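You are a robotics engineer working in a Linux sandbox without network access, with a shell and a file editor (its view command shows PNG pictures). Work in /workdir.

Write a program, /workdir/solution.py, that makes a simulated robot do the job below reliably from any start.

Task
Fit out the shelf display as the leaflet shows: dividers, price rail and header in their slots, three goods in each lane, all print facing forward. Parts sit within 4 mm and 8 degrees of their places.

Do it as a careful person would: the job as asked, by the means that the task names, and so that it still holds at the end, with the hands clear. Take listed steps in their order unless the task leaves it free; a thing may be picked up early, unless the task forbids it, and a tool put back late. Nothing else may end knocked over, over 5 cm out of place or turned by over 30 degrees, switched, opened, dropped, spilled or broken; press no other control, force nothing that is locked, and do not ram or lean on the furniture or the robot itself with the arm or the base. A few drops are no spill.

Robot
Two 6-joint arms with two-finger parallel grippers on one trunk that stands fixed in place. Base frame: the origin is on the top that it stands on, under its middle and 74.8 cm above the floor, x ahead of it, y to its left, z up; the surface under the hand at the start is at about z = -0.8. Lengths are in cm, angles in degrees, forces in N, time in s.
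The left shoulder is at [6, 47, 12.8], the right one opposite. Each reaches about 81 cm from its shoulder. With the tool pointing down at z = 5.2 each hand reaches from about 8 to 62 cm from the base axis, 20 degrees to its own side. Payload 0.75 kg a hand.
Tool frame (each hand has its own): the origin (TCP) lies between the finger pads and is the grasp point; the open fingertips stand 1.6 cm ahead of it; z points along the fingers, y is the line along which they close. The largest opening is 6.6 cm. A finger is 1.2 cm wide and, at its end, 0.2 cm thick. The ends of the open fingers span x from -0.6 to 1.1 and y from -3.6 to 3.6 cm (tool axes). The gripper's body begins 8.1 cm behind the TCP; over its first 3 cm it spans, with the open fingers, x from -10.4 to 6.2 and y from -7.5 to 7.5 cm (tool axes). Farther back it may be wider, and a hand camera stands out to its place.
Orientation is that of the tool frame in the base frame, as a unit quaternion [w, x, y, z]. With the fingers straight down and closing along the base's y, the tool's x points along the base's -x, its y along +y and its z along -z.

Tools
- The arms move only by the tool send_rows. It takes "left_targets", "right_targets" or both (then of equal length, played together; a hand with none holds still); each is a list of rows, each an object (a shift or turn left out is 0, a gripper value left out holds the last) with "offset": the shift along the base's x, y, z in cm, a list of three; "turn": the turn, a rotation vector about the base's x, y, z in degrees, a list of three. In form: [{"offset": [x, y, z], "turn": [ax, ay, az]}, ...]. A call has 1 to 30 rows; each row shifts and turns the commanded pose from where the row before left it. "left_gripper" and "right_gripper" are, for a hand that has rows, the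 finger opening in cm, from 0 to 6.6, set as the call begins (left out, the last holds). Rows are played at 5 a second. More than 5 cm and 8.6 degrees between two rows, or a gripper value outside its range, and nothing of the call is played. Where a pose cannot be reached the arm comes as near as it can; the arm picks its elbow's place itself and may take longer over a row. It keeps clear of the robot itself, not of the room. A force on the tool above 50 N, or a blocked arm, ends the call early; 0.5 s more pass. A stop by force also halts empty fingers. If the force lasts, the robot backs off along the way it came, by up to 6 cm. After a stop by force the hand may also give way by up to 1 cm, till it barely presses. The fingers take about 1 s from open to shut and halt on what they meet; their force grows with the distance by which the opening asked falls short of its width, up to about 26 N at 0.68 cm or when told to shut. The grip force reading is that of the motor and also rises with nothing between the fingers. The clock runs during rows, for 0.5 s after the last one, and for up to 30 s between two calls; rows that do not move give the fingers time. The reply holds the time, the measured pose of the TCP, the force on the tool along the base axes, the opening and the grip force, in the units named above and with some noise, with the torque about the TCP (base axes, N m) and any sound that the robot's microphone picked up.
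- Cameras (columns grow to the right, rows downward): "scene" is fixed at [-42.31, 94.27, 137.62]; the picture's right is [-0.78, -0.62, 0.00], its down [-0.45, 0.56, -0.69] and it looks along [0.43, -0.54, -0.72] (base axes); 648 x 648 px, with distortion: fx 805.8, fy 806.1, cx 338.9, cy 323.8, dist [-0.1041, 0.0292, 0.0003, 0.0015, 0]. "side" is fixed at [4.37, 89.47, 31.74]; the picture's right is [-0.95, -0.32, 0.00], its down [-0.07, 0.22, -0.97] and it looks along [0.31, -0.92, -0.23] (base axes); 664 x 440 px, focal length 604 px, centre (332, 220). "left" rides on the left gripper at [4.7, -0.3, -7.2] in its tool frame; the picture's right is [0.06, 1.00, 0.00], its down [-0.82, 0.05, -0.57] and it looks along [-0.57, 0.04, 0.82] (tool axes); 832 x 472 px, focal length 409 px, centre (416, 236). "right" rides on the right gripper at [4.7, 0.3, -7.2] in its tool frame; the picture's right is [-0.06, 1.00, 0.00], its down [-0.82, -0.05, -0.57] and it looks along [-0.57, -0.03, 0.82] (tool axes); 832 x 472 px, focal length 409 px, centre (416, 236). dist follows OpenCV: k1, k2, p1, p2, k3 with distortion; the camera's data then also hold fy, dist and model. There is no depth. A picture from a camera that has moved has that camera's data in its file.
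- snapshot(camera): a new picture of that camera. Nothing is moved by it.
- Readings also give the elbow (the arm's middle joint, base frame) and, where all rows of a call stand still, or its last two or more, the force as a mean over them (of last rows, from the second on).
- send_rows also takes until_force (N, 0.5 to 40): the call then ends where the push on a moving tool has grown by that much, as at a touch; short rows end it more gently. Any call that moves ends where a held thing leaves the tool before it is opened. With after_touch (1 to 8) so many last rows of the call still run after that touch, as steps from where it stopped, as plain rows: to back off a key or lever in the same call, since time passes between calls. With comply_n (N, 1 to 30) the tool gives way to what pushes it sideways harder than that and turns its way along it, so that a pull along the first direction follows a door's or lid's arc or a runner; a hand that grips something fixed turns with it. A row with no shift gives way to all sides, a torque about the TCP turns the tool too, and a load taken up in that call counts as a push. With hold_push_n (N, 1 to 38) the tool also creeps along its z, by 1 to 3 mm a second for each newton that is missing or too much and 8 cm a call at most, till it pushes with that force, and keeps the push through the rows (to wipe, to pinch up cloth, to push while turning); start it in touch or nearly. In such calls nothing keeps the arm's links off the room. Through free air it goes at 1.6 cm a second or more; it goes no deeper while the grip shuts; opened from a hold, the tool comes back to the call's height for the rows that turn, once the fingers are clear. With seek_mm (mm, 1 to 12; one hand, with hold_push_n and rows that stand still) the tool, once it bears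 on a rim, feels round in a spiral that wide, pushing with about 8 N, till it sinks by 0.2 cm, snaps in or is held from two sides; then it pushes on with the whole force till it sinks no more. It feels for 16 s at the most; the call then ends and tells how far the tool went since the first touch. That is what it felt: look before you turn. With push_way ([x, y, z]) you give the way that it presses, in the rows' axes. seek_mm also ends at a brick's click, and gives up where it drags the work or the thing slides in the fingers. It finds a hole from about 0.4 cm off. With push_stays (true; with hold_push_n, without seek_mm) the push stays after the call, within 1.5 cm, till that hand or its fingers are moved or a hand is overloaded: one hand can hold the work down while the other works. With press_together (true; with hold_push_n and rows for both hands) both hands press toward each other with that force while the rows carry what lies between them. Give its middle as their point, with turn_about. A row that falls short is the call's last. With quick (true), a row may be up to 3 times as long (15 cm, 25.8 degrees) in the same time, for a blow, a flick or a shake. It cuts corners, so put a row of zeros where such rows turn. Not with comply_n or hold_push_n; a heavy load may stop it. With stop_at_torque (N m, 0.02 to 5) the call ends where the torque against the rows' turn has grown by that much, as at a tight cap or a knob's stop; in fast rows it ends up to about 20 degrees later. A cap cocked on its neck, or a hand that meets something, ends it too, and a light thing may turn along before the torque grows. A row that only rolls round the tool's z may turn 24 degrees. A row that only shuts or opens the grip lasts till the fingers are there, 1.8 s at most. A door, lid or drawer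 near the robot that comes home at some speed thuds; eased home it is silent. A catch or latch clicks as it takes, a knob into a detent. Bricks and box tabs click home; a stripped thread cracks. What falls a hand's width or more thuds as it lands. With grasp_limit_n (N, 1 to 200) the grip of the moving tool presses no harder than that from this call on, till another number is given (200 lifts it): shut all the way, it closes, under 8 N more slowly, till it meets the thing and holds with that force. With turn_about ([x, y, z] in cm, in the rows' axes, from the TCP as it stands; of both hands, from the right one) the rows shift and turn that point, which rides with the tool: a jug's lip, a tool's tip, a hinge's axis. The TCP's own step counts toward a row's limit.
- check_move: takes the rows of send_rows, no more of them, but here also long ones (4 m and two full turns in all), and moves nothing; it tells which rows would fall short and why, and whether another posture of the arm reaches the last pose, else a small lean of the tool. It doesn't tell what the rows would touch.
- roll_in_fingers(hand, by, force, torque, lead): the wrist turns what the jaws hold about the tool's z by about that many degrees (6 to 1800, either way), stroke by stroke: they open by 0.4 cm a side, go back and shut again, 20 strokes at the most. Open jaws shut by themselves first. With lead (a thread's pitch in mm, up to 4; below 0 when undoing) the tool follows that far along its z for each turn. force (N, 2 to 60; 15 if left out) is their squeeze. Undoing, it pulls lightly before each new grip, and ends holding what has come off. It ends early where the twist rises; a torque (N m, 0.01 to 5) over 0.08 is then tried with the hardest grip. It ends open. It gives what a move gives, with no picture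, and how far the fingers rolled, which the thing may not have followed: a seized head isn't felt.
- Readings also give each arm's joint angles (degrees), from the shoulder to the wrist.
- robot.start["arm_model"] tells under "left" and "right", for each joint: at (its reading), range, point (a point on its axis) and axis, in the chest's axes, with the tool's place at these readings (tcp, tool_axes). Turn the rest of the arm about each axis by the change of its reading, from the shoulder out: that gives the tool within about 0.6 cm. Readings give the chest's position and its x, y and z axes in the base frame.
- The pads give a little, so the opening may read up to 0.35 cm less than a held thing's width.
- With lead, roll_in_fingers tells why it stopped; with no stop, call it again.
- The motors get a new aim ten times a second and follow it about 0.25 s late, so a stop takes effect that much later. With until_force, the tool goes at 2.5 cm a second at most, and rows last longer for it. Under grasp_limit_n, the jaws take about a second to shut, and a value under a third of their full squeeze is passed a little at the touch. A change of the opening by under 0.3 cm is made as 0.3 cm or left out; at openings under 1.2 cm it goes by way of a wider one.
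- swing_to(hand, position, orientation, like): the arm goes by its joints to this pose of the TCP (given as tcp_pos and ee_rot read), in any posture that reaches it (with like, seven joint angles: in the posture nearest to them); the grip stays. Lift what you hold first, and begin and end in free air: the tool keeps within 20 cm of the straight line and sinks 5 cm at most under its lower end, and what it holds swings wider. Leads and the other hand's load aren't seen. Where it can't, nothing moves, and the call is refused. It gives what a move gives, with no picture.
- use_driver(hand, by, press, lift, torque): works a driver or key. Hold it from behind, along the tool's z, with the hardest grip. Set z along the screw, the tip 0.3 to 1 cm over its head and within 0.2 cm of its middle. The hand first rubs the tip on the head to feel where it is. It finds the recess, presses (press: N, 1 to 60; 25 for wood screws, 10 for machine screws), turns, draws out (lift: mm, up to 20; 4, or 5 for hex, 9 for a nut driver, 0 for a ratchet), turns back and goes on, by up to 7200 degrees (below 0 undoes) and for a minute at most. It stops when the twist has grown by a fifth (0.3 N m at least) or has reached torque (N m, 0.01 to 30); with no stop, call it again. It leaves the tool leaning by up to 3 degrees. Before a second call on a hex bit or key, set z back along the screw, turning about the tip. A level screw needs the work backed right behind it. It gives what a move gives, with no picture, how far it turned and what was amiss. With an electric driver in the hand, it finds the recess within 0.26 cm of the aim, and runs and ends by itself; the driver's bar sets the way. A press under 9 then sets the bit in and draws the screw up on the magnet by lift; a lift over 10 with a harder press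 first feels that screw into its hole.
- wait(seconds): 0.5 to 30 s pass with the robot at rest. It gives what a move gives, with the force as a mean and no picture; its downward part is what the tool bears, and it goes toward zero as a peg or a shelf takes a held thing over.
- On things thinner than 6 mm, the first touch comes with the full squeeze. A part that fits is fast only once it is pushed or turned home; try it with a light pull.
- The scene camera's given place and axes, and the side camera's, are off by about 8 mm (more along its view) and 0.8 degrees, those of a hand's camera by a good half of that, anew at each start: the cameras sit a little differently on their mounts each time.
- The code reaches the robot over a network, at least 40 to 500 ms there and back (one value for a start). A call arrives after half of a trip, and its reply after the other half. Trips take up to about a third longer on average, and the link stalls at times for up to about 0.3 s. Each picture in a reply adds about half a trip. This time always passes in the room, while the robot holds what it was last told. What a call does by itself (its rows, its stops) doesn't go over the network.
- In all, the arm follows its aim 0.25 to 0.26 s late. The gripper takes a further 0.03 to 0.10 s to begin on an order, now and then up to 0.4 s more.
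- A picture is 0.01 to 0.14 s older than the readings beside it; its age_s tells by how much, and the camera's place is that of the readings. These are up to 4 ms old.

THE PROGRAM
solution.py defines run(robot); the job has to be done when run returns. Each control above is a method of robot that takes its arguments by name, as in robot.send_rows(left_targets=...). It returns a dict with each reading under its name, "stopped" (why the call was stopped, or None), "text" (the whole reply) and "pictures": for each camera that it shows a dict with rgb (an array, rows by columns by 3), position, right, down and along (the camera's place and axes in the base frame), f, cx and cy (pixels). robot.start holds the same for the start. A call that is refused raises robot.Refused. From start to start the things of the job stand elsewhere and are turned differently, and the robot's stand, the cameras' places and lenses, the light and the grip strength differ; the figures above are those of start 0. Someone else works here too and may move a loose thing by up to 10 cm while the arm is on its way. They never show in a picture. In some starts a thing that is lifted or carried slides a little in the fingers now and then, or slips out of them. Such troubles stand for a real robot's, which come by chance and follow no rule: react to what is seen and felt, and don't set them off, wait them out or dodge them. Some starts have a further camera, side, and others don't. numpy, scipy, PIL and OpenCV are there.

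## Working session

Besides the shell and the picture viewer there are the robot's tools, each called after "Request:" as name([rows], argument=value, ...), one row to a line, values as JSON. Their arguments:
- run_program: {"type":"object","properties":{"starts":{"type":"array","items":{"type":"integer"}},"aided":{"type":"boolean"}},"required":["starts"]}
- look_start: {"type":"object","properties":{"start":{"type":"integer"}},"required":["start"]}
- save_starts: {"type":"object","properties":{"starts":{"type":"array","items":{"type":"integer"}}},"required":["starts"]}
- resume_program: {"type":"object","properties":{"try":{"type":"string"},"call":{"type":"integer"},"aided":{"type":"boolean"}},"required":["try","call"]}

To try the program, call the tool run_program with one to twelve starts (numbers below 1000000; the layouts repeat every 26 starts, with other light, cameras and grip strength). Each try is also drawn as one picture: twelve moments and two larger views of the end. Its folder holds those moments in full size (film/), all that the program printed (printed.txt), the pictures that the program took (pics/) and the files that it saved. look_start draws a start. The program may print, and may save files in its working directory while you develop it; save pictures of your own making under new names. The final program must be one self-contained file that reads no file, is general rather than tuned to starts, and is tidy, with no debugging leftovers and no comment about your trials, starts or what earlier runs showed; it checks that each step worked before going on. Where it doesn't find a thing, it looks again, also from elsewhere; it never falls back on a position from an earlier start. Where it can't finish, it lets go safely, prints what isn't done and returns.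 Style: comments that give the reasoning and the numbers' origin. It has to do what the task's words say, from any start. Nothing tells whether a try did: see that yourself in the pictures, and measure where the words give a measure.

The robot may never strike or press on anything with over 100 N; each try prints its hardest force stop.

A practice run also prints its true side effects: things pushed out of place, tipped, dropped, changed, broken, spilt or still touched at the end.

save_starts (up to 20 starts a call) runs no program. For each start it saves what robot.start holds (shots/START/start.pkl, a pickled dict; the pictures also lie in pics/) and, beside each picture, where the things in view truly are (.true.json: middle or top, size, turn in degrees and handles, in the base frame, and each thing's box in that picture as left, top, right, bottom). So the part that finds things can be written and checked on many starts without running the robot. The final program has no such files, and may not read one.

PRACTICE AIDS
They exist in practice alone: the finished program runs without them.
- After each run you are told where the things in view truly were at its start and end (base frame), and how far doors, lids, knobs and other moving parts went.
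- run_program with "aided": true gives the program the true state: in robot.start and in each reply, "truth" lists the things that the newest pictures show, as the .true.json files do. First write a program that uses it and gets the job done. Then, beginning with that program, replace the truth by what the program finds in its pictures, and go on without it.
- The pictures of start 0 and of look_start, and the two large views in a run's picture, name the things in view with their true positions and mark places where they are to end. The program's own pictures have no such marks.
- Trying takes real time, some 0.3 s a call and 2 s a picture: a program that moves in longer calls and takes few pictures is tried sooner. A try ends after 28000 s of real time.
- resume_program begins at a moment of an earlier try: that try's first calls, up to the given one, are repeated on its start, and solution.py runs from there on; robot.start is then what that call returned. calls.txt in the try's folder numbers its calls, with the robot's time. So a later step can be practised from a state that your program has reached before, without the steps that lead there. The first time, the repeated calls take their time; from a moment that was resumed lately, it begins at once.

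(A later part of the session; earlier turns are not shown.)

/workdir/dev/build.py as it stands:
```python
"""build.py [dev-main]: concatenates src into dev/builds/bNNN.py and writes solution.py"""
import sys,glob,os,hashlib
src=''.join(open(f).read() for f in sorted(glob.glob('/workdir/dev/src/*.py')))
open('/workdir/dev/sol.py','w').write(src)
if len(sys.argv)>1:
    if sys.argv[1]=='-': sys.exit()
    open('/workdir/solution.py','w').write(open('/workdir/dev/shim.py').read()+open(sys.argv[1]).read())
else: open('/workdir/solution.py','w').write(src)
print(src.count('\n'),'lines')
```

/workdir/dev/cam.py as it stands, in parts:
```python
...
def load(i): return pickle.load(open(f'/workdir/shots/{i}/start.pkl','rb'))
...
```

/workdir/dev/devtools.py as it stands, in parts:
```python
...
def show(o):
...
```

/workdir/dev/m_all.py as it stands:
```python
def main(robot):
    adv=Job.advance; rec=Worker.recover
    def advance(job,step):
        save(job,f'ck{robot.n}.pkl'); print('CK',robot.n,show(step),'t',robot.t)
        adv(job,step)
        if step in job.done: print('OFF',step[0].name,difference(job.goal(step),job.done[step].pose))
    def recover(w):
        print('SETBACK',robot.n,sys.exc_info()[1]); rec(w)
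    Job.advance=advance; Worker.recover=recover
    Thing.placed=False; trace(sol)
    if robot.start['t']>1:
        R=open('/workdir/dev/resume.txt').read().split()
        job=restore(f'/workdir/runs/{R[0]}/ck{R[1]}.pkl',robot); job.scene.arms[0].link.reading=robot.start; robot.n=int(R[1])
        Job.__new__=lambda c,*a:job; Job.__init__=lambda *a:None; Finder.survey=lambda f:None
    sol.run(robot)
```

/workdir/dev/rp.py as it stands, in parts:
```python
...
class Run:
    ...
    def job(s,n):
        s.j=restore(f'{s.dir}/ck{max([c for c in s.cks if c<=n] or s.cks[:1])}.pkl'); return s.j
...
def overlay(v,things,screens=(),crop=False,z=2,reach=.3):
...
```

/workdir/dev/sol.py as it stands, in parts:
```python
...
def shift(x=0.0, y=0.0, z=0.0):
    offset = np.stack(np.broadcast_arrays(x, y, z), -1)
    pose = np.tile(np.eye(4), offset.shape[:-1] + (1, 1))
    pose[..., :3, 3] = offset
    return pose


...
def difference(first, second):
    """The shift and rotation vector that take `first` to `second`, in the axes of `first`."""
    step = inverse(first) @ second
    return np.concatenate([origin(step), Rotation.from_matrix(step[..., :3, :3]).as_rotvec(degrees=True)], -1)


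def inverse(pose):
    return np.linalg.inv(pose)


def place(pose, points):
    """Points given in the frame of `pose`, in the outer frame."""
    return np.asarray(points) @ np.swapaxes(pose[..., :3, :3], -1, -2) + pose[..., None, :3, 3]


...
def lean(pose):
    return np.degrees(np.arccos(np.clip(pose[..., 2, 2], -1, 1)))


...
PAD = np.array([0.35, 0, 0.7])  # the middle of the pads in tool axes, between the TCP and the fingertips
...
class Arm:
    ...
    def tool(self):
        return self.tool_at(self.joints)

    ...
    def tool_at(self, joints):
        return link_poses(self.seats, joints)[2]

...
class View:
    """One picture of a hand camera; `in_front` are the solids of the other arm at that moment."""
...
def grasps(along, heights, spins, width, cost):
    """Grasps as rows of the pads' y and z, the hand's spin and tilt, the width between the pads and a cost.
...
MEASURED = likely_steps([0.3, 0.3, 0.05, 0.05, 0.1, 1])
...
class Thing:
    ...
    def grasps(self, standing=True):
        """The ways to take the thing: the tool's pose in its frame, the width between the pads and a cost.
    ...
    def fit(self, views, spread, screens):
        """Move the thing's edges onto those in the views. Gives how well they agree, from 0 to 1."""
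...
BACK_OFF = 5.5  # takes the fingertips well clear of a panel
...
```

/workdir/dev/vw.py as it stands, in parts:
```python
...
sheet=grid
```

View /workdir/runs/039_start121/film.png

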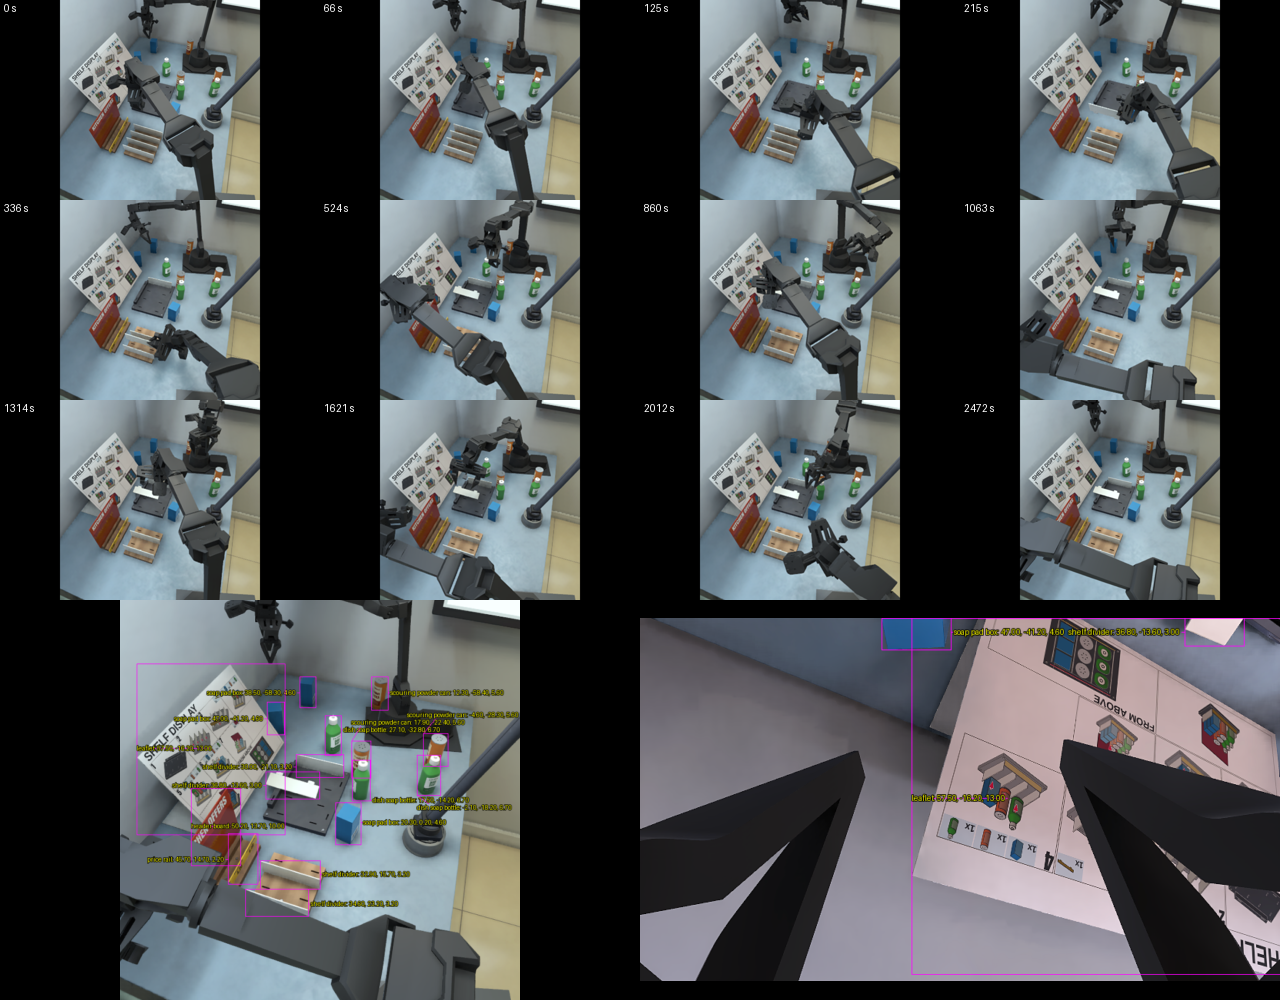

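```bash
cd /workdir/runs/039_start121; sed -n 100,134p calls.txt | tr '\n' ';'; echo; ls pics | grep png | sed -n 40,70p | tr '\n' ' '; cat /workdir/dev/shim.py; cat /workdir/dev/devtools.py; cat /workdir/dev/m_drop.py; cat /workdir/dev/vw.py
```

```text
100 300.8 s snapshot;101 305.8 s send_rows;102 306.3 s snapshot;103 311.4 s send_rows;104 311.7 s snapshot;105 316.9 s send_rows;106 317.3 s snapshot;107 319.9 s send_rows;108 323.3 s send_rows;109 326.1 s send_rows;110 326.6 s snapshot;111 328.9 s send_rows;112 331.4 s send_rows;113 332.9 s send_rows;114 336.0 s send_rows;115 339.6 s send_rows;116 343.5 s send_rows;117 344.1 s snapshot;118 347.6 s send_rows;119 348.0 s snapshot;120 351.0 s send_rows;121 357.4 s send_rows;122 357.8 s snapshot;123 359.8 s send_rows;124 362.7 s send_rows;125 364.2 s send_rows;126 365.6 s send_rows;127 368.8 s send_rows;128 372.6 s send_rows;129 375.2 s send_rows;130 377.7 s wait;131 380.0 s send_rows;132 381.9 s send_rows;133 383.2 s swing_to;134 386.9 s send_rows;
155_right.png 169_right.png 171_right.png 174_right.png 176_right.png 178_right.png 180_right.png 183_right.png 186_left.png 188_left.png 190_left.png 193_left.png 195_left.png 197_left.png 200_right.png 202_right.png 205_right.png 207_right.png 210_right.png 214_right.png 216_right.png 220_right.png 222_left.png 224_left.png 227_left.png 230_left.png 232_left.png 234_left.png 236_left.png 238_left.png 242_right.png import os
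os.environ['OPENBLAS_NUM_THREADS']='1'
import sys,pickle,time,traceback
sys.path.insert(0,'/workdir/dev')
import sol
from sol import *
from devtools import *
def run(robot):
    rec=Recorder(robot)
    try: main(rec)
    except BaseException:
        traceback.print_exc(file=sys.stdout); print(traceback.format_exc()[-500:],file=rec.stdout)
    finally: rec.close()
import sys,pickle,time,os
import numpy as np, cv2
cv2.setNumThreads(1)
np.set_printoptions(suppress=True,precision=2,linewidth=200)
class Pic(np.ndarray):
    pass
PATHS={}   # id-free lookup: picture fingerprint -> file
def finger(a): return (a.shape,a[::37,::41].tobytes()[:600])
class Saver(pickle.Pickler):
    def persistent_id(s,o):
        if isinstance(o,Recorder): return ('robot',)
        if type(o).__name__=='Kind': return ('kind',o.name)
        if isinstance(o,np.ndarray) and o.ndim==3 and o.dtype==np.uint8 and finger(o) in PATHS: return ('pic',PATHS[finger(o)])
class Loader(pickle.Unpickler):
    robot=None
    def persistent_load(s,p):
        if p[0]=='robot': return s.robot
        if p[0]=='kind':
            import sol; return [k for k in sol.PANELS+sol.GOODS if k.name==p[1]][0]
        if not hasattr(s,'c'): s.c={}
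        if p[1] not in s.c:
            a=np.ascontiguousarray(cv2.imread(p[1])[...,::-1]); PATHS[finger(a)]=p[1]; s.c[p[1]]=a
        return s.c[p[1]]
def save(o,name):
    with open(name,'wb') as f: Saver(f).dump(o)
def restore(name,robot=None):
    l=Loader(open(name,'rb')); l.robot=robot; return l.load()
class Recorder:
    def __init__(s,robot):
        s.r=robot; s.start=robot.start; s.Refused=robot.Refused; s.n=0; s.log=[]; s.truth=robot.start.get('truth')
        s.stdout=sys.stdout; sys.stdout=open('out.txt','w',buffering=1); s.t0=time.time(); s.t=0
        s.note(robot.start); Recorder.me=s
    def note(s,r):
        os.makedirs('own',exist_ok=True)
        for k,p in r.get('pictures',{}).items():
            f=PATHS[finger(p['rgb'])]=os.path.abspath(f'own/{s.n:03d}_{k}.png'); cv2.imwrite(f,p['rgb'][...,::-1])
    def __getattr__(s,name):
        f=getattr(s.r,name)
        def g(**a):
            s.n+=1
            r=f(**a); s.note(r)
            if 'truth' in r: s.truth=r['truth']
            s.t=r.get('t',s.t)
            s.log.append((s.n,name,a,{k:v for k,v in r.items() if k!='pictures'}))
            return r
        return g
    def close(s):
        pickle.dump(s.log,open('log.pkl','wb'))
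        print('calls',s.n,'t',s.t,'real',round(time.time()-s.t0),'cpu',round(time.process_time()))
        sys.stdout.flush(); sys.stdout=s.stdout
NAMES={'shelf divider':'divider','price rail':'price rail','header board':'header','dish soap bottle':'bottle','scouring powder can':'can','soap pad box':'box'}
def show(o):
    import sol
    if isinstance(o,sol.Arm): return o.side
    if isinstance(o,sol.Kind): return o.name
    if isinstance(o,sol.Thing): return f'{o.kind.name}{show(o.pose)}'
    if isinstance(o,sol.View): return os.path.basename(PATHS.get(finger(o.rgb),'view'))[:-4]
    if isinstance(o,sol.Solid): return f'solid{show(o.pose)}{o.half}'
    if isinstance(o,np.ndarray):
        if o.shape==(4,4): return '<%.2f %.2f %.2f h%.1f l%.1f>'%(*sol.origin(o),sol.heading(o),sol.lean(o))
        return str(o.round(2)) if o.size<=6 else f'#{o.shape}'
    if isinstance(o,(list,tuple)): return '['+','.join(show(x) for x in o)+']' if len(o)<7 else f'[{len(o)}]'
    if isinstance(o,(float,np.floating)): return '%.3f'%o
    return str(o)[:40]
DEPTH=[0]
def trace(sol,skip=('Mover.waypoints','Mover.route','Mover.viewpoint','Mover.go','Mover.make_room','Finder.missing','Finder.idle_arms','Finder.look','Finder.locate','Planner.costs','Planner.stations','Planner.carrying','Planner.relay','Job.goal','Worker.overhead','Job.loads','Job.spares','Job.in_place','Job.persist','Job.next_step','Job.fit_out')):
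    def wrap(name,f):
        if hasattr(f,'traced'): return f
        def g(*a,**k):
            R=Recorder.me; t=time.process_time(); n=R.n; d=DEPTH[0]; DEPTH[0]+=1
            head=' '.join(show(x) for x in a if not type(x).__name__ in('Mover','Finder','Planner','Worker','Job','Calibration'))
            try: r=f(*a,**k); out=show(r)+(' '+show(a[0].pose) if name[:5]=='Thing' else ''); return r
            except BaseException as e: out='!! '+repr(e); raise
            finally:
                DEPTH[0]-=1
                if not(name=='Thing.fit' and sys._getframe(1).f_code.co_name=='locate') and not(name in('Finder.catch_up','Finder.glance_around','Planner.blocker') and n==R.n and out=='None') and not(name=='Mover.snap' and d and sys._getframe(1).f_code.co_name=='look') and not(name=='Mover.park' and n==R.n): print(f'{n:4d}-{R.n:<4d}'+' '*d,name.split('.')[-1],head,'->',out,'(%.1fs)'%(time.process_time()-t) if time.process_time()-t>.5 else '')
        g.traced=True; return g
    for c in ('Mover','Finder','Planner','Worker','Job'):
        C=getattr(sol,c,None)
        for k,f in list(vars(C).items()) if C else []:
            if callable(f) and not k.startswith('_') and f'{c}.{k}' not in skip and not isinstance(f,staticmethod): setattr(C,k,wrap(f'{c}.{k}',f))
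    sol.Thing.fit=wrap('Thing.fit',sol.Thing.fit); sol.Thing.locate=wrap('Thing.locate',sol.Thing.locate); sol.Calibration.solve=wrap('Calibration.solve',sol.Calibration.solve); sol.sight_leaflet=wrap('sight_leaflet',sol.sight_leaflet)
def compare(scene,robot):
    import sol
    T={}
    for n,name,a,r in robot.log:
        for t in r.get('truth') or []: T[(t['name'],tuple(np.round(t['centre'])))]=t
    for u in scene.things:
        C=[t for t in T.values() if NAMES.get(t['name'])==u.kind.name]
        if C:
            t=min(C,key=lambda t:np.linalg.norm(np.subtract(t['centre'][:2],sol.origin(u.pose)[:2])))
            print('CMP',u.kind.name,sol.origin(u.pose)[:2]-t['centre'][:2],round(sol.wrap(sol.heading(u.pose)-t['yaw']-90,180 if u.kind.name=='divider' else 360),1))
    for t in T.values():
        if t['name']=='leaflet':
            w,d,h=t['size']; P=sol.shift(*t['centre'][:2],t['foot_top_z'][0])@sol.turn(2,t['yaw']+90); L=scene.fittings[-1]
            print('CMP leaflet',(sol.place(L.pose,np.array([[-1,-1,-1],[-1,1,-1]])*L.half)-sol.place(P,[[-d/2,-w/2,0],[-d/2,w/2,0]])).ravel())
import re as _re
exec(open('/workdir/dev/m_all.py').read().replace('def main(','def main0('))
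def main(robot):
    rng=np.random.default_rng(int(_re.findall(r'start(\d+)',os.getcwd())[0])+int(robot.start['t'])); send=Arm.send; st={'n':0}
    def send2(arm,aims,gap=None,**o):
        if arm.load is not None and arm.load.kind in GOODS and len(aims)>8 and gap is None and not arm.load.fallen and st['n']<3 and robot.start['t']<1:
            d=origin(aims[-1])-origin(aims[0])
            if rng.uniform()<(norm(d[:2])+(.6 if d[2]<0 else .15)*abs(d[2]))/75:
                k=rng.integers(2,len(aims)-4); st['n']+=1
                send(arm,aims[:k]); send(arm,aims[k:k+2],6.6); print('DROP',robot.n,show(arm.load),show(inverse(JOB[0].scene.bench)@arm.load.pose))
                send(arm,[arm.aim],0); raise Setback('dev drop')
        send(arm,aims,gap,**o)
    Arm.send=send2
    JOB=[]; init=Job.__init__
    def init2(j,r): init(j,r); JOB.append(j)
    Job.__init__=init2
    main0(robot)
import numpy as np, cv2
from PIL import Image
def grid(ims,name,cols=2,scale=1,labels=None):
    ims=[np.ascontiguousarray(i if i.ndim==3 else np.dstack([i]*3)).astype(np.uint8) for i in ims]
    if scale!=1: ims=[cv2.resize(i,None,fx=scale,fy=scale,interpolation=cv2.INTER_AREA if scale<1 else cv2.INTER_CUBIC) for i in ims]
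    H=max(i.shape[0] for i in ims);W=max(i.shape[1] for i in ims)
    rows=-(-len(ims)//cols); o=np.zeros((rows*H,cols*W,3),np.uint8)
    for k,i in enumerate(ims):
        i=i.copy()
        if labels is not None: cv2.putText(i,str(labels[k]),(4,16),0,0.55,(255,0,255),2)
        o[k//cols*H:k//cols*H+i.shape[0],k%cols*W:k%cols*W+i.shape[1]]=i
    Image.fromarray(o).save(f'/workdir/view/{name}.png')
sheet=grid
```

```bash
cd /workdir/dev; ls ../runs/039_start121/pics | grep png | sed -n 18,42p | tr '\n' ' '; grep snapshot ../runs/039_start121/calls.txt | awk '$1<145{printf $1" "}'; python3 build.py m_all.py
```

```text
053_left.png 056_right.png 059_right.png 061_right.png 068_right.png 071_left.png 075_left.png 083_left.png 091_left.png 094_right.png 098_right.png 110_left.png 111_right.png 121_left.png 122_right.png 130_right.png 132_right.png 134_left.png 137_left.png 141_left.png 149_left.png 151_right.png 155_right.png 169_right.png 171_right.png 3 5 10 13 16 18 20 22 25 27 29 31 36 38 40 42 44 49 51 54 60 67 69 73 83 84 92 93 100 102 104 106 110 117 119 122 135 137 139 141 143 2363 lines
```

```bash
cd /workdir/dev; python3 - <<'E'
import cv2,glob
from vw import sheet
ns=[141,149,151,155,169,171]
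sheet([cv2.imread(glob.glob(f'/workdir/runs/039_start121/pics/{n}_*.png')[0])[...,::-1] for n in ns],'a',2,.8,ns)
E
```

```text
(no output)
```

View /workdir/view/a.png

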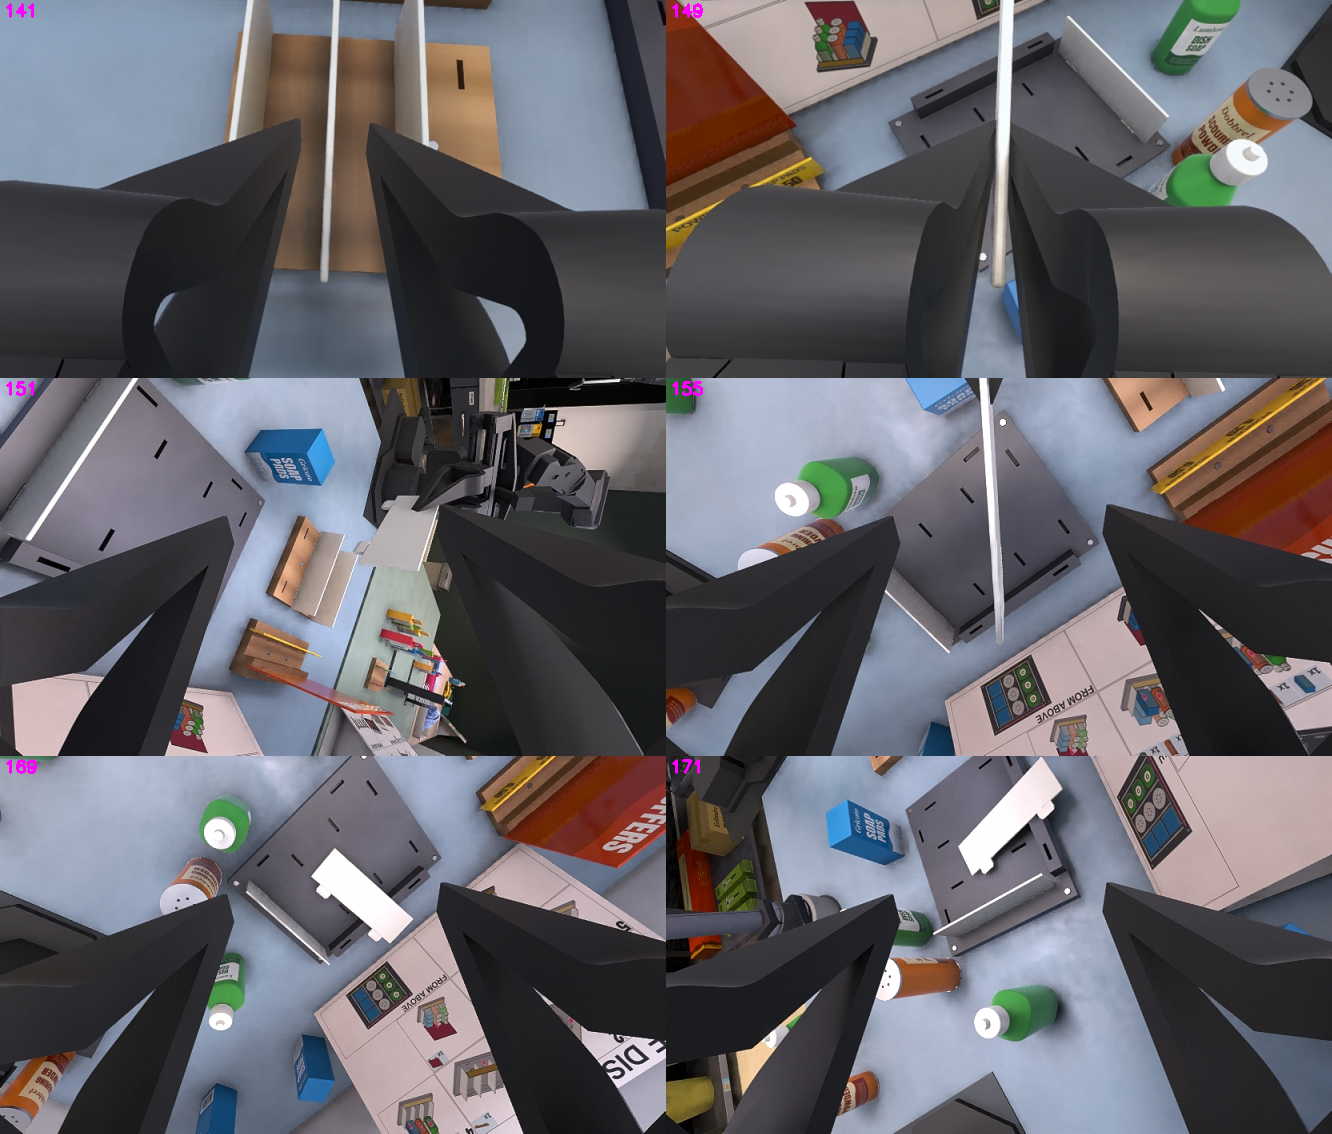

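Request:
run_program(starts=[121,117], aided=true)

```text
start 121: the program ran to its end; ended at 1952 s after 727 calls; force stops 0; side effects: none; picture: runs/040_start121/film.png
truly, at the start (base frame, cm): shelf divider middle [34.6, 23.2, 3.2], turned -13.0 degrees; shelf divider middle [33.7, 19.5, 3.2], turned -13.0 degrees; shelf divider middle [32.9, 15.7, 3.2], turned -13.0 degrees; shelf divider middle [32.0, 12.0, 3.2], turned -13.0 degrees; price rail middle [45.7, 14.7, 2.2], turned -103.0 degrees; header board middle [50.2, 13.7, 10.0], turned -103.0 degrees; dish soap bottle middle [17.5, -14.2, 6.7], turned 96.0 degrees; dish soap bottle middle [27.1, -32.8, 6.7], turned -134.0 degrees; dish soap bottle middle [-2.1, -18.2, 6.7], turned -157.0 degrees; scouring powder can middle [17.9, -22.4, 5.6], turned 163.0 degrees; scouring powder can middle [12.3, -58.4, 5.6], turned 130.0 degrees; scouring powder can middle [-4.6, -28.3, 5.6], turned 60.0 degrees; soap pad box middle [20.3, 0.2, 4.6], turned 67.0 degrees; soap pad box middle [47.0, -41.2, 4.6], turned -75.0 degrees; soap pad box middle [38.5, -58.3, 4.6], turned 85.0 degrees; leaflet middle [57.5, -16.2, 13.0], turned -103.0 degrees
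truly, at the end (base frame, cm): shelf divider middle [34.2, -2.6, 3.2], turned -13.0 degrees; shelf divider middle [30.0, -21.1, 3.2], turned -13.0 degrees; shelf divider middle [31.5, -15.0, 3.2], turned -13.0 degrees; shelf divider middle [32.9, -8.8, 3.2], turned -13.0 degrees; price rail middle [24.6, -10.1, 2.2], turned -103.0 degrees; header board middle [40.1, -13.7, 10.0], turned -103.0 degrees; dish soap bottle middle [28.8, -4.7, 8.2], turned -103.0 degrees; dish soap bottle middle [38.4, -6.7, 8.2], turned -103.0 degrees; dish soap bottle middle [33.5, -5.7, 8.2], turned -103.0 degrees; scouring powder can middle [36.9, -13.0, 7.1], turned -103.0 degrees; scouring powder can middle [27.3, -10.8, 7.1], turned -103.0 degrees; scouring powder can middle [32.1, -11.9, 7.1], turned -103.0 degrees; soap pad box middle [30.7, -18.0, 6.2], turned -103.0 degrees; soap pad box middle [25.9, -16.8, 6.2], turned -104.0 degrees; soap pad box middle [35.6, -19.1, 6.2], turned -103.0 degrees; leaflet middle [57.5, -16.2, 13.0], turned -103.0 degrees

start 117: the program ran to its end; ended at 2044 s after 839 calls; force stops 0; side effects: none; picture: runs/040_start117/film.png
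truly, at the start (base frame, cm): shelf divider middle [26.8, 33.3, 2.6], turned 2.0 degrees; shelf divider middle [27.0, 29.4, 2.6], turned 2.0 degrees; shelf divider middle [27.1, 25.6, 2.6], turned 2.0 degrees; shelf divider middle [27.3, 21.7, 2.6], turned 2.0 degrees; price rail middle [39.7, 28.0, 1.5], turned -88.0 degrees; header board middle [44.4, 28.2, 9.4], turned -88.0 degrees; dish soap bottle middle [21.8, -12.0, 6.0], turned -123.0 degrees; dish soap bottle middle [55.6, -32.2, 6.0], turned -6.0 degrees; dish soap bottle middle [25.6, -20.1, 6.0], turned 12.0 degrees; scouring powder can middle [30.4, -28.9, 4.9], turned 45.0 degrees; scouring powder can middle [6.4, -23.8, 4.9], turned 134.0 degrees; scouring powder can middle [45.1, -39.7, 4.9], turned -93.0 degrees; soap pad box middle [21.5, -32.5, 4.0], turned -141.0 degrees; soap pad box middle [22.1, -46.5, 4.0], turned -46.0 degrees; soap pad box middle [44.2, -48.2, 4.0], turned 57.0 degrees; leaflet middle [58.6, -3.6, 12.6], turned -90.0 degrees
truly, at the end (base frame, cm): shelf divider middle [33.4, 8.4, 2.6], turned 2.0 degrees; shelf divider middle [33.7, 1.9, 2.6], turned 2.0 degrees; shelf divider middle [34.0, -4.5, 2.6], turned 2.0 degrees; shelf divider middle [34.3, -10.8, 2.6], turned 3.0 degrees; price rail middle [26.0, -1.5, 1.5], turned -87.0 degrees; header board middle [42.0, -0.9, 9.4], turned -88.0 degrees; dish soap bottle middle [38.4, 5.4, 7.5], turned -87.0 degrees; dish soap bottle middle [28.7, 4.9, 7.5], turned -88.0 degrees; dish soap bottle middle [33.7, 5.1, 7.5], turned -88.0 degrees; scouring powder can middle [38.8, -1.1, 6.5], turned -87.0 degrees; scouring powder can middle [28.9, -1.5, 6.5], turned -87.0 degrees; scouring powder can middle [33.8, -1.3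, 6.5], turned -88.0 degrees; soap pad box middle [34.1, -7.7, 5.5], turned -88.0 degrees; soap pad box middle [29.2, -7.9, 5.5], turned -87.0 degrees; soap pad box middle [39.2, -7.4, 5.5], turned -87.0 degrees; leaflet middle [58.6, -3.6, 12.6], turned -90.0 degrees
```

```bash
cd /workdir/dev; python3 jd.py 040; cat seg.sh; bash seg.sh 040_start121 98 135 . 170 | head -60; cat ../runs/039_start121/pics/151_right.json; grep -c hand_over ../runs/03[4-7]*/out.txt | awk -F: '{s+=$2;n++}END{print s,n}'
```

```text
== 040_start117 DONE worst bot9:0.17 bot6:0.13 bot12:0.13[ 0.15 -0.05 -0.05] ang 2(div) ['calls 839']
    SB the right arm stopped: stopped in row 11 (right hand): the h [419] 
    note 419  (right hand): the held thing left the tool 1
== 040_start121 DONE worst box11:0.14 bot12:0.13 div3:0.11[-0.06  0.13  0.03] ang 1(box) ['calls 727']
    SB the right arm stopped: stopped in row 6 (right hand): the he [455] 
    note 455  (right hand): the held thing left the tool 1
#!/bin/bash
# seg.sh RUN a b [regex] [width]
awk -v a=$2 -v b=$3 '{split($1,p,"-"); if(p[2]>=a && p[2]<=b && p[1]>=a)print}' /workdir/runs/$1/out.txt | sed -E "s/ #\([0-9, ]*\)//g; s/ -> None//; s/ +/ /g; s/_left/L/g; s/_right/R/g" | grep -E "${4:-.}" | cut -c1-${5:-180}
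 99-101 look right [18,34] -> [101R] 
 101-101 locate divider<29.99 -21.41 1.37 h77.0 l0.4> [099R,101R] [35] -> [0.586,0.806,0.000,True] <29.98 -21.35 1.40 h76.8 l0.3> 
 101-101 locate bottle<27.13 -33.04 -0.06 h-44.2 l0.0> [099R,101R] [33] -> [0.675,0.501,0.129,True] <27.07 -33.05 -0.06 h-44.2 l0.0> 
 101-101 error divider<29.98 -21.35 1.40 h76.8 l0.3> [divider,0,-9.900,0,90] -> 0.295 
 101-101 error divider<29.98 -21.35 1.40 h76.8 l0.3> [divider,0,-9.900,0,90] -> 0.295 
 101-101 grips divider<32.14 11.76 1.41 h76.9 l0.4> <32.14 11.76 1.41 h76.9 l0.4> True -> [[408],#(408,)] 
 101-101 first_grips divider<32.14 11.76 1.41 h76.9 l0.4> -> [[408],#(408,)] 
 101-101 grips divider<32.14 11.76 1.41 h76.9 l0.4> <31.49 -15.26 1.42 h76.9 l0.0> -> [[408],#(408,)] 
 101-101 cheapest divider<32.14 11.76 1.41 h76.9 l0.4> <31.49 -15.26 1.42 h76.9 l0.0> -> [7.918,[left,<0.00 2.68 3.45 h90.0 l130.0>,0.288,0.111],<18.76 -4.78 28.79 h24.4 
 101-101 plan divider<32.14 11.76 1.41 h76.9 l0.4> <31.49 -15.26 1.42 h76.9 l0.0> -> [7.918,[left,<0.00 2.68 3.45 h90.0 l130.0>,0.288,0.111],<18.76 -4.78 28.79 h24.4 l7.1
 101-101 grips divider<32.95 15.51 1.42 h76.9 l0.4> <32.95 15.51 1.42 h76.9 l0.4> True -> [[408],#(408,)] 
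 101-101 first_grips divider<32.95 15.51 1.42 h76.9 l0.4> -> [[408],#(408,)] 
 101-101 grips divider<32.95 15.51 1.42 h76.9 l0.4> <31.49 -15.26 1.42 h76.9 l0.0> -> [[408],#(408,)] 
 101-101 cheapest divider<32.95 15.51 1.42 h76.9 l0.4> <31.49 -15.26 1.42 h76.9 l0.0> -> [7.081,[left,<0.00 6.42 3.70 h90.0 l150.0>,0.288,1.000],<30.85 -8.13 19.66 h51.5 
 101-101 plan divider<32.95 15.51 1.42 h76.9 l0.4> <31.49 -15.26 1.42 h76.9 l0.0> -> [7.081,[left,<0.00 6.42 3.70 h90.0 l150.0>,0.288,1.000],<30.85 -8.13 19.66 h51.5 l8.2
 101-101 grips divider<34.67 22.92 1.42 h77.1 l0.5> <34.67 22.92 1.42 h77.1 l0.5> True -> [[408],#(408,)] 
 101-101 first_grips divider<34.67 22.92 1.42 h77.1 l0.5> -> [[408],#(408,)] 
 101-101 grips divider<34.67 22.92 1.42 h77.1 l0.5> <31.49 -15.26 1.42 h76.9 l0.0> -> [[408],#(408,)] 
 101-101 cheapest divider<34.67 22.92 1.42 h77.1 l0.5> <31.49 -15.26 1.42 h76.9 l0.0> -> [7.471,[left,<0.00 2.68 3.45 h90.0 l130.0>,0.288,0.111],<23.84 -1.62 23.68 h30.4 
 101-101 plan divider<34.67 22.92 1.42 h77.1 l0.5> <31.49 -15.26 1.42 h76.9 l0.0> -> [7.471,[left,<0.00 2.68 3.45 h90.0 l130.0>,0.288,0.111],<23.84 -1.62 23.68 h30.4 l3.0
 101-101 choose divider <31.49 -15.26 1.42 h76.9 l0.0> -> divider<32.95 15.51 1.42 h76.9 l0.4> (0.7s)
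 101-103 look left [18,34] -> [103L] 
 103-105 look left [18,34] -> [105L] 
 105-105 locate divider<32.95 15.51 1.42 h76.9 l0.4> [103L,105L] [35] -> [0.496,0.848,0.000,True] <33.07 15.52 1.40 h76.9 l0.5> 
 101-105 inspect divider<32.95 15.51 1.42 h76.9 l0.4> 
 105-105 error divider<33.07 15.52 1.40 h76.9 l0.5> [divider,0,-3.300,0,90] -> 77.059 
 105-105 error divider<33.07 15.52 1.40 h76.9 l0.5> [divider,0,-3.300,0,90] -> 77.059 
 105-105 grips divider<33.07 15.52 1.40 h76.9 l0.5> <33.07 15.52 1.40 h76.9 l0.5> True -> [[408],#(408,)] 
 105-105 first_grips divider<33.07 15.52 1.40 h76.9 l0.5> -> [[408],#(408,)] 
 105-105 grips divider<33.07 15.52 1.40 h76.9 l0.5> <31.49 -15.26 1.42 h76.9 l0.0> -> [[408],#(408,)] 
 105-105 cheapest divider<33.07 15.52 1.40 h76.9 l0.5> <31.49 -15.26 1.42 h76.9 l0.0> -> [7.162,[left,<0.00 6.42 3.70 h90.0 l150.0>,0.288,1.000],<25.82 -6.23 24.37 h42.0 
 105-105 plan divider<33.07 15.52 1.40 h76.9 l0.5> <31.49 -15.26 1.42 h76.9 l0.0> -> [7.162,[left,<0.00 6.42 3.70 h90.0 l150.0>,0.288,1.000],<25.82 -6.23 24.37 h42.0 l1.7
 105-105 grips divider<33.07 15.52 1.40 h76.9 l0.5> <33.07 15.52 1.40 h76.9 l0.5> True -> [[408],#(408,)] 
 105-105 first_grips divider<33.07 15.52 1.40 h76.9 l0.5> -> [[408],#(408,)] 
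 105-105 grips divider<33.07 15.52 1.40 h76.9 l0.5> <31.49 -15.26 1.42 h76.9 l0.0> -> [[408],#(408,)] 
 105-105 cheapest divider<33.07 15.52 1.40 h76.9 l0.5> <31.49 -15.26 1.42 h76.9 l0.0> -> [7.109,[left,<0.00 6.42 3.70 h90.0 l150.0>,0.288,1.000],<24.90 -11.75 18.60 h38.8
 105-105 plan divider<33.07 15.52 1.40 h76.9 l0.5> <31.49 -15.26 1.42 h76.9 l0.0> -> [7.109,[left,<0.00 6.42 3.70 h90.0 l150.0>,0.288,1.000],<24.90 -11.75 18.60 h38.8 l0.
 106-107 come_over left <26.81 16.95 5.10 h168.9 l150.0> 
 108-109 snap left -> 109L 
 109-109 fit divider<33.07 15.52 1.40 h76.9 l0.5> [109L] [35] -> 0.817 <33.10 15.57 1.40 h77.0 l0.5> 
 108-109 last_look left divider<33.07 15.52 1.40 h76.9 l0.5> 
 113-114 close_on divider<33.10 15.57 1.40 h77.0 l0.5> [left,<0.00 6.42 3.70 h90.0 l150.0>,0.288,1.000] 
 105-114 take divider<33.07 15.52 1.40 h76.9 l0.5> [left,<0.00 6.42 3.70 h90.0 l150.0>,0.288,1.000] 
 114-116 rise left 
 105-116 pick divider<33.07 15.52 1.40 h76.9 l0.5> [left,<0.00 6.42 3.70 h90.0 l150.0>,0.288,1.000] 
 105-116 convey divider<33.07 15.52 1.40 h76.9 l0.5> <31.49 -15.26 1.42 h76.9 l0.0> 
 101-116 advance [divider,0,-3.300,0,90] (1.7s)
 116-116 choose divider <31.49 -15.26 1.42 h76.9 l0.0> -> divider<33.02 15.64 17.39 h76.9 l0.6> 
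 116-116 first_grips divider<33.02 15.64 17.39 h76.9 l0.6> -> [[[left,<0.00 6.36 3.68 h90.0 l150.0>,0.288,1.000]],[0.]] 
 116-116 grips divider<33.02 15.64 17.39 h76.9 l0.6> <31.49 -15.26 1.42 h76.9 l0.0> -> [[408],#(408,)] 
 116-116 cheapest divider<33.02 15.64 17.39 h76.9 l0.6> <31.49 -15.26 1.42 h76.9 l0.0> -> [5.270,[left,<0.00 6.36 3.68 h90.0 l150.0>,0.288,1.000],<19.96 2.39 19.22 h35.8 
 116-116 plan divider<33.02 15.64 17.39 h76.9 l0.6> <31.49 -15.26 1.42 h76.9 l0.0> -> [5.270,[left,<0.00 6.36 3.68 h90.0 l150.0>,0.288,1.000],<19.96 2.39 19.22 h35.8 l4.5
 116-116 first_grips divider<33.02 15.64 17.39 h76.9 l0.6> -> [[[left,<0.00 6.36 3.68 h90.0 l150.0>,0.288,1.000]],[0.]] 
 116-116 grips divider<33.02 15.64 17.39 h76.9 l0.6> <31.49 -15.26 1.42 h76.9 l0.0> -> [[408],#(408,)] 
 116-116 cheapest divider<33.02 15.64 17.39 h76.9 l0.6> <31.49 -15.26 1.42 h76.9 l0.0> -> [5.299,[left,<0.00 6.36 3.68 h90.0 l150.0>,0.288,1.000],<27.97 -3.06 20.24 h41.2
 116-116 plan divider<33.02 15.64 17.39 h76.9 l0.6> <31.49 -15.26 1.42 h76.9 l0.0> -> [5.299,[left,<0.00 6.36 3.68 h90.0 l150.0>,0.288,1.000],<27.97 -3.06 20.24 h41.2 l8.
 117-118 snap left -> 118L 
 118-120 look right [17,36] -> [120R] 
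 118-120 watch left [] -> [120R] 
 120-120 locate divider<27.98 -2.87 20.26 h41.2 l8.1> [118L,120R] [35] -> [0.625,0.140,0.000,True] <27.97 -2.86 20.19 h41.2 l8.1> 
{"position": [36.11, -31.56, 31.31], "right": [-0.2248, 0.4084, 0.8847], "down": [0.9722, 0.1551, 0.1754], "along": [-0.0656, 0.8996, -0.4319], "f": 408.6, "cx": 416.0, "cy": 236.0, "age_s": 0.038}104 38
```

```bash
cd /workdir/dev; cat > t56.py <<'E'
from rp import *
import json
R=Run('040_start121'); j=R.job(116); S=j.scene; L,Rt=S.arms
def V(n,arm,gap):
    f=f'/workdir/runs/039_start121/pics/{n}_{arm.side}'; p=json.load(open(f+'.json')); p['rgb']=cv2.imread(f+'.png')[...,::-1]
    return View(arm,p,gap,[])
vs=[V(149,L,.2),V(151,Rt,6.6),V(155,Rt,6.6)]
t=L.load; tool=L.tool_at(vs[0].joints); taker=Rt.tool_at(vs[2].joints)@shift(z=BACK_OFF)
v0=V(141,L,2.0); t0=L.tool_at(v0.joints); print('tilt at pick',lean(t0))
res=[]
for g,w,c in t.grasps():
    if abs(lean(g)-lean(t0))<4:
        t.pose=tool@inverse(g)
        if lean(t.pose)<40: res.append((t.fit(vs,MEASURED*2,[]),g,t.pose))
res.sort(key=lambda r:-r[0])
for a,g,p in res[:3]: print(a,show(g),show(p),'moved',difference(tool@inverse(g),p),'taker pad',place(inverse(p)@taker,[PAD]),show(inverse(p)@taker))
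t.pose=res[0][2]
sheet([overlay(v,[t],z=1) for v in vs],'a',2,.8)
E
python3 t56.py
```

```text
tilt at pick 129.78185128260182
0.6015211429324251 <0.00 4.61 3.45 h90.0 l130.0> <28.21 -2.68 19.90 h42.0 l7.7> moved [-0.11  0.04  0.05 -0.01 -0.01  0.34] taker pad [[ 0.38 -0.13  3.44]] <0.38 -0.71 3.97 h-91.0 l159.5>
0.5987463318900984 <0.00 -4.61 3.45 h-90.0 l130.0> <28.21 -2.69 19.88 h-138.1 l7.7> moved [ 0.12 -0.05  0.03 -0.01  0.06  0.28] taker pad [[-0.39  0.14  3.46]] <-0.39 0.71 4.00 h89.3 l159.6>
0.5524645561891093 <0.00 2.68 3.45 h90.0 l130.0> <27.97 -2.30 19.84 h41.4 l7.7> moved [-0.04 -1.42  0.05 -0.   -0.03 -0.26] taker pad [[ 0.31 -0.59  3.44]] <0.31 -1.16 3.98 h-90.4 l159.5>
```

View /workdir/view/a.png

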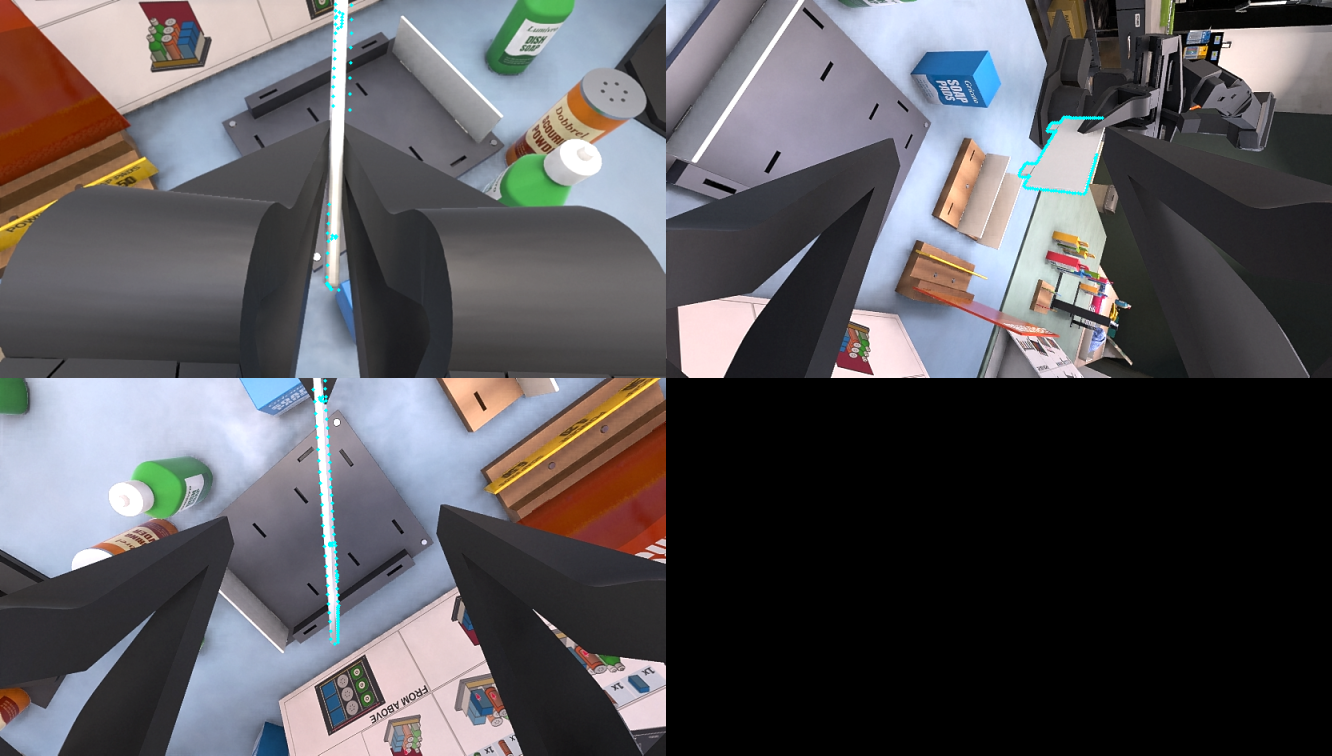

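```bash
cat > /workdir/solution.py <<'E'
def run(robot):
    s=robot.start
    print([l for l in s['text'].split('\n') if not any(k in l for k in ('joint','elbow','chest','moment'))])
    r=robot.snapshot(camera='scene')
    print([(t['centre'],t['yaw'],t['tilt']) for t in r.get('truth') or [] if 'divider' in t['name']])
E
```

```text
(no output)
```

Request:
resume_program(try="039_start121", call=128, aided=true)

```text
start 121: the program ran to its end; ended at 373 s after 1 calls; force stops 0; side effects: sd divider is still touched; picture: runs/041_start121/film.png
truly, at the start (base frame, cm): shelf divider middle [34.6, 23.2, 3.2], turned -13.0 degrees; shelf divider middle [33.7, 19.5, 3.2], turned -13.0 degrees; shelf divider middle [32.9, 15.7, 3.2], turned -13.0 degrees; shelf divider middle [32.0, 12.0, 3.2], turned -13.0 degrees; price rail middle [45.7, 14.7, 2.2], turned -103.0 degrees; header board middle [50.2, 13.7, 10.0], turned -103.0 degrees; dish soap bottle middle [17.5, -14.2, 6.7], turned 96.0 degrees; dish soap bottle middle [27.1, -32.8, 6.7], turned -134.0 degrees; dish soap bottle middle [-2.1, -18.2, 6.7], turned -157.0 degrees; scouring powder can middle [17.9, -22.4, 5.6], turned 163.0 degrees; scouring powder can middle [12.3, -58.4, 5.6], turned 130.0 degrees; scouring powder can middle [-4.6, -28.3, 5.6], turned 60.0 degrees; soap pad box middle [20.3, 0.2, 4.6], turned 67.0 degrees; soap pad box middle [47.0, -41.2, 4.6], turned -75.0 degrees; soap pad box middle [38.5, -58.3, 4.6], turned 85.0 degrees; leaflet middle [57.5, -16.2, 13.0], turned -103.0 degrees
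truly, at the end (base frame, cm): shelf divider middle [34.6, 23.2, 3.2], turned -13.0 degrees; shelf divider middle [31.0, -14.2, 19.2], turned -13.0 degrees; shelf divider middle [32.9, 15.7, 3.2], turned -13.0 degrees; shelf divider middle [30.0, -21.1, 3.2], turned -13.0 degrees; price rail middle [45.7, 14.7, 2.2], turned -103.0 degrees; header board middle [50.2, 13.7, 10.0], turned -103.0 degrees; dish soap bottle middle [17.5, -14.2, 6.7], turned 96.0 degrees; dish soap bottle middle [27.1, -32.8, 6.7], turned -134.0 degrees; dish soap bottle middle [-2.1, -18.2, 6.7], turned -157.0 degrees; scouring powder can middle [17.9, -22.4, 5.6], turned 163.0 degrees; scouring powder can middle [12.3, -58.4, 5.6], turned 130.0 degrees; scouring powder can middle [-4.6, -28.3, 5.6], turned 60.0 degrees; soap pad box middle [20.3, 0.2, 4.6], turned 67.0 degrees; soap pad box middle [47.0, -41.2, 4.6], turned -75.0 degrees; soap pad box middle [38.5, -58.3, 4.6], turned 85.0 degrees; leaflet middle [57.5, -16.2, 13.0], turned -103.0 degrees
['t: 372.6', 'left_tcp_pos: [21.24, 4.15, 26.03]', 'left_ee_rot: [0.192, 0.783, -0.378, 0.455]', 'left_force: [0.2, -2.9, 1.2]', 'left_mean force: [0.81, -3.68, 0.32]', 'left_finger_gap: 1.56', 'left_grasp_force: 0.0', 'right_tcp_pos: [31.57, -14.49, 21.43]', 'right_ee_rot: [-0.184, 0.112, 0.976, 0.025]', 'right_force: [3.3, 4.0, 1.1]', 'right_mean force: [3.41, 4.03, 0.39]', 'right_finger_gap: 0.16', 'right_grasp_force: 33.1']
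[([34.6, 23.2, 3.2], -13.0, 0), ([31.0, -14.2, 19.2], -13.0, 0), ([32.9, 15.7, 3.2], -13.0, 0), ([30.0, -21.1, 3.2], -13.0, 0)]
```

Request:
resume_program(try="039_start121", call=129, aided=true)

```text
start 121: the program ran to its end; ended at 376 s after 1 calls; force stops 0; side effects: none; picture: runs/042_start121/film.png
truly, at the start (base frame, cm): shelf divider middle [34.6, 23.2, 3.2], turned -13.0 degrees; shelf divider middle [33.7, 19.5, 3.2], turned -13.0 degrees; shelf divider middle [32.9, 15.7, 3.2], turned -13.0 degrees; shelf divider middle [32.0, 12.0, 3.2], turned -13.0 degrees; price rail middle [45.7, 14.7, 2.2], turned -103.0 degrees; header board middle [50.2, 13.7, 10.0], turned -103.0 degrees; dish soap bottle middle [17.5, -14.2, 6.7], turned 96.0 degrees; dish soap bottle middle [27.1, -32.8, 6.7], turned -134.0 degrees; dish soap bottle middle [-2.1, -18.2, 6.7], turned -157.0 degrees; scouring powder can middle [17.9, -22.4, 5.6], turned 163.0 degrees; scouring powder can middle [12.3, -58.4, 5.6], turned 130.0 degrees; scouring powder can middle [-4.6, -28.3, 5.6], turned 60.0 degrees; soap pad box middle [20.3, 0.2, 4.6], turned 67.0 degrees; soap pad box middle [47.0, -41.2, 4.6], turned -75.0 degrees; soap pad box middle [38.5, -58.3, 4.6], turned 85.0 degrees; leaflet middle [57.5, -16.2, 13.0], turned -103.0 degrees
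truly, at the end (base frame, cm): shelf divider middle [34.6, 23.2, 3.2], turned -13.0 degrees; shelf divider middle [33.1, -12.4, 2.5], turned -16.0 degrees; shelf divider middle [32.9, 15.7, 3.2], turned -13.0 degrees; shelf divider middle [30.0, -21.1, 3.2], turned -13.0 degrees; price rail middle [45.7, 14.7, 2.2], turned -103.0 degrees; header board middle [50.2, 13.7, 10.0], turned -103.0 degrees; dish soap bottle middle [17.5, -14.2, 6.7], turned 96.0 degrees; dish soap bottle middle [27.1, -32.8, 6.7], turned -134.0 degrees; dish soap bottle middle [-2.1, -18.2, 6.7], turned -157.0 degrees; scouring powder can middle [17.9, -22.4, 5.6], turned 163.0 degrees; scouring powder can middle [12.3, -58.4, 5.6], turned 130.0 degrees; scouring powder can middle [-4.6, -28.3, 5.6], turned 60.0 degrees; soap pad box middle [20.3, 0.2, 4.6], turned 67.0 degrees; soap pad box middle [47.0, -41.2, 4.6], turned -75.0 degrees; soap pad box middle [38.5, -58.3, 4.6], turned 85.0 degrees; leaflet middle [57.5, -16.2, 13.0], turned -103.0 degrees
['t: 375.6', 'left_tcp_pos: [21.16, 4.04, 26.08]', 'left_ee_rot: [0.195, 0.782, -0.379, 0.455]', 'left_force: [-0.8, -0.3, 1.5]', 'left_finger_gap: 1.56', 'left_grasp_force: 0.1', 'right_tcp_pos: [31.4, -14.43, 12.28]', 'right_ee_rot: [-0.184, 0.113, 0.976, 0.028]', 'right_force: [-0.1, 0.1, 0.0]', 'right_finger_gap: 0.0', 'right_grasp_force: 25.5', 'heard: thud', 'stopped in row 8 (right hand): the held thing left the tool; the commanded pose is now the measured one']
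[([34.6, 23.2, 3.2], -13.0, 0), ([33.1, -12.4, 2.5], -16.0, 90), ([32.9, 15.7, 3.2], -13.0, 0), ([30.0, -21.1, 3.2], -13.0, 0)]
```

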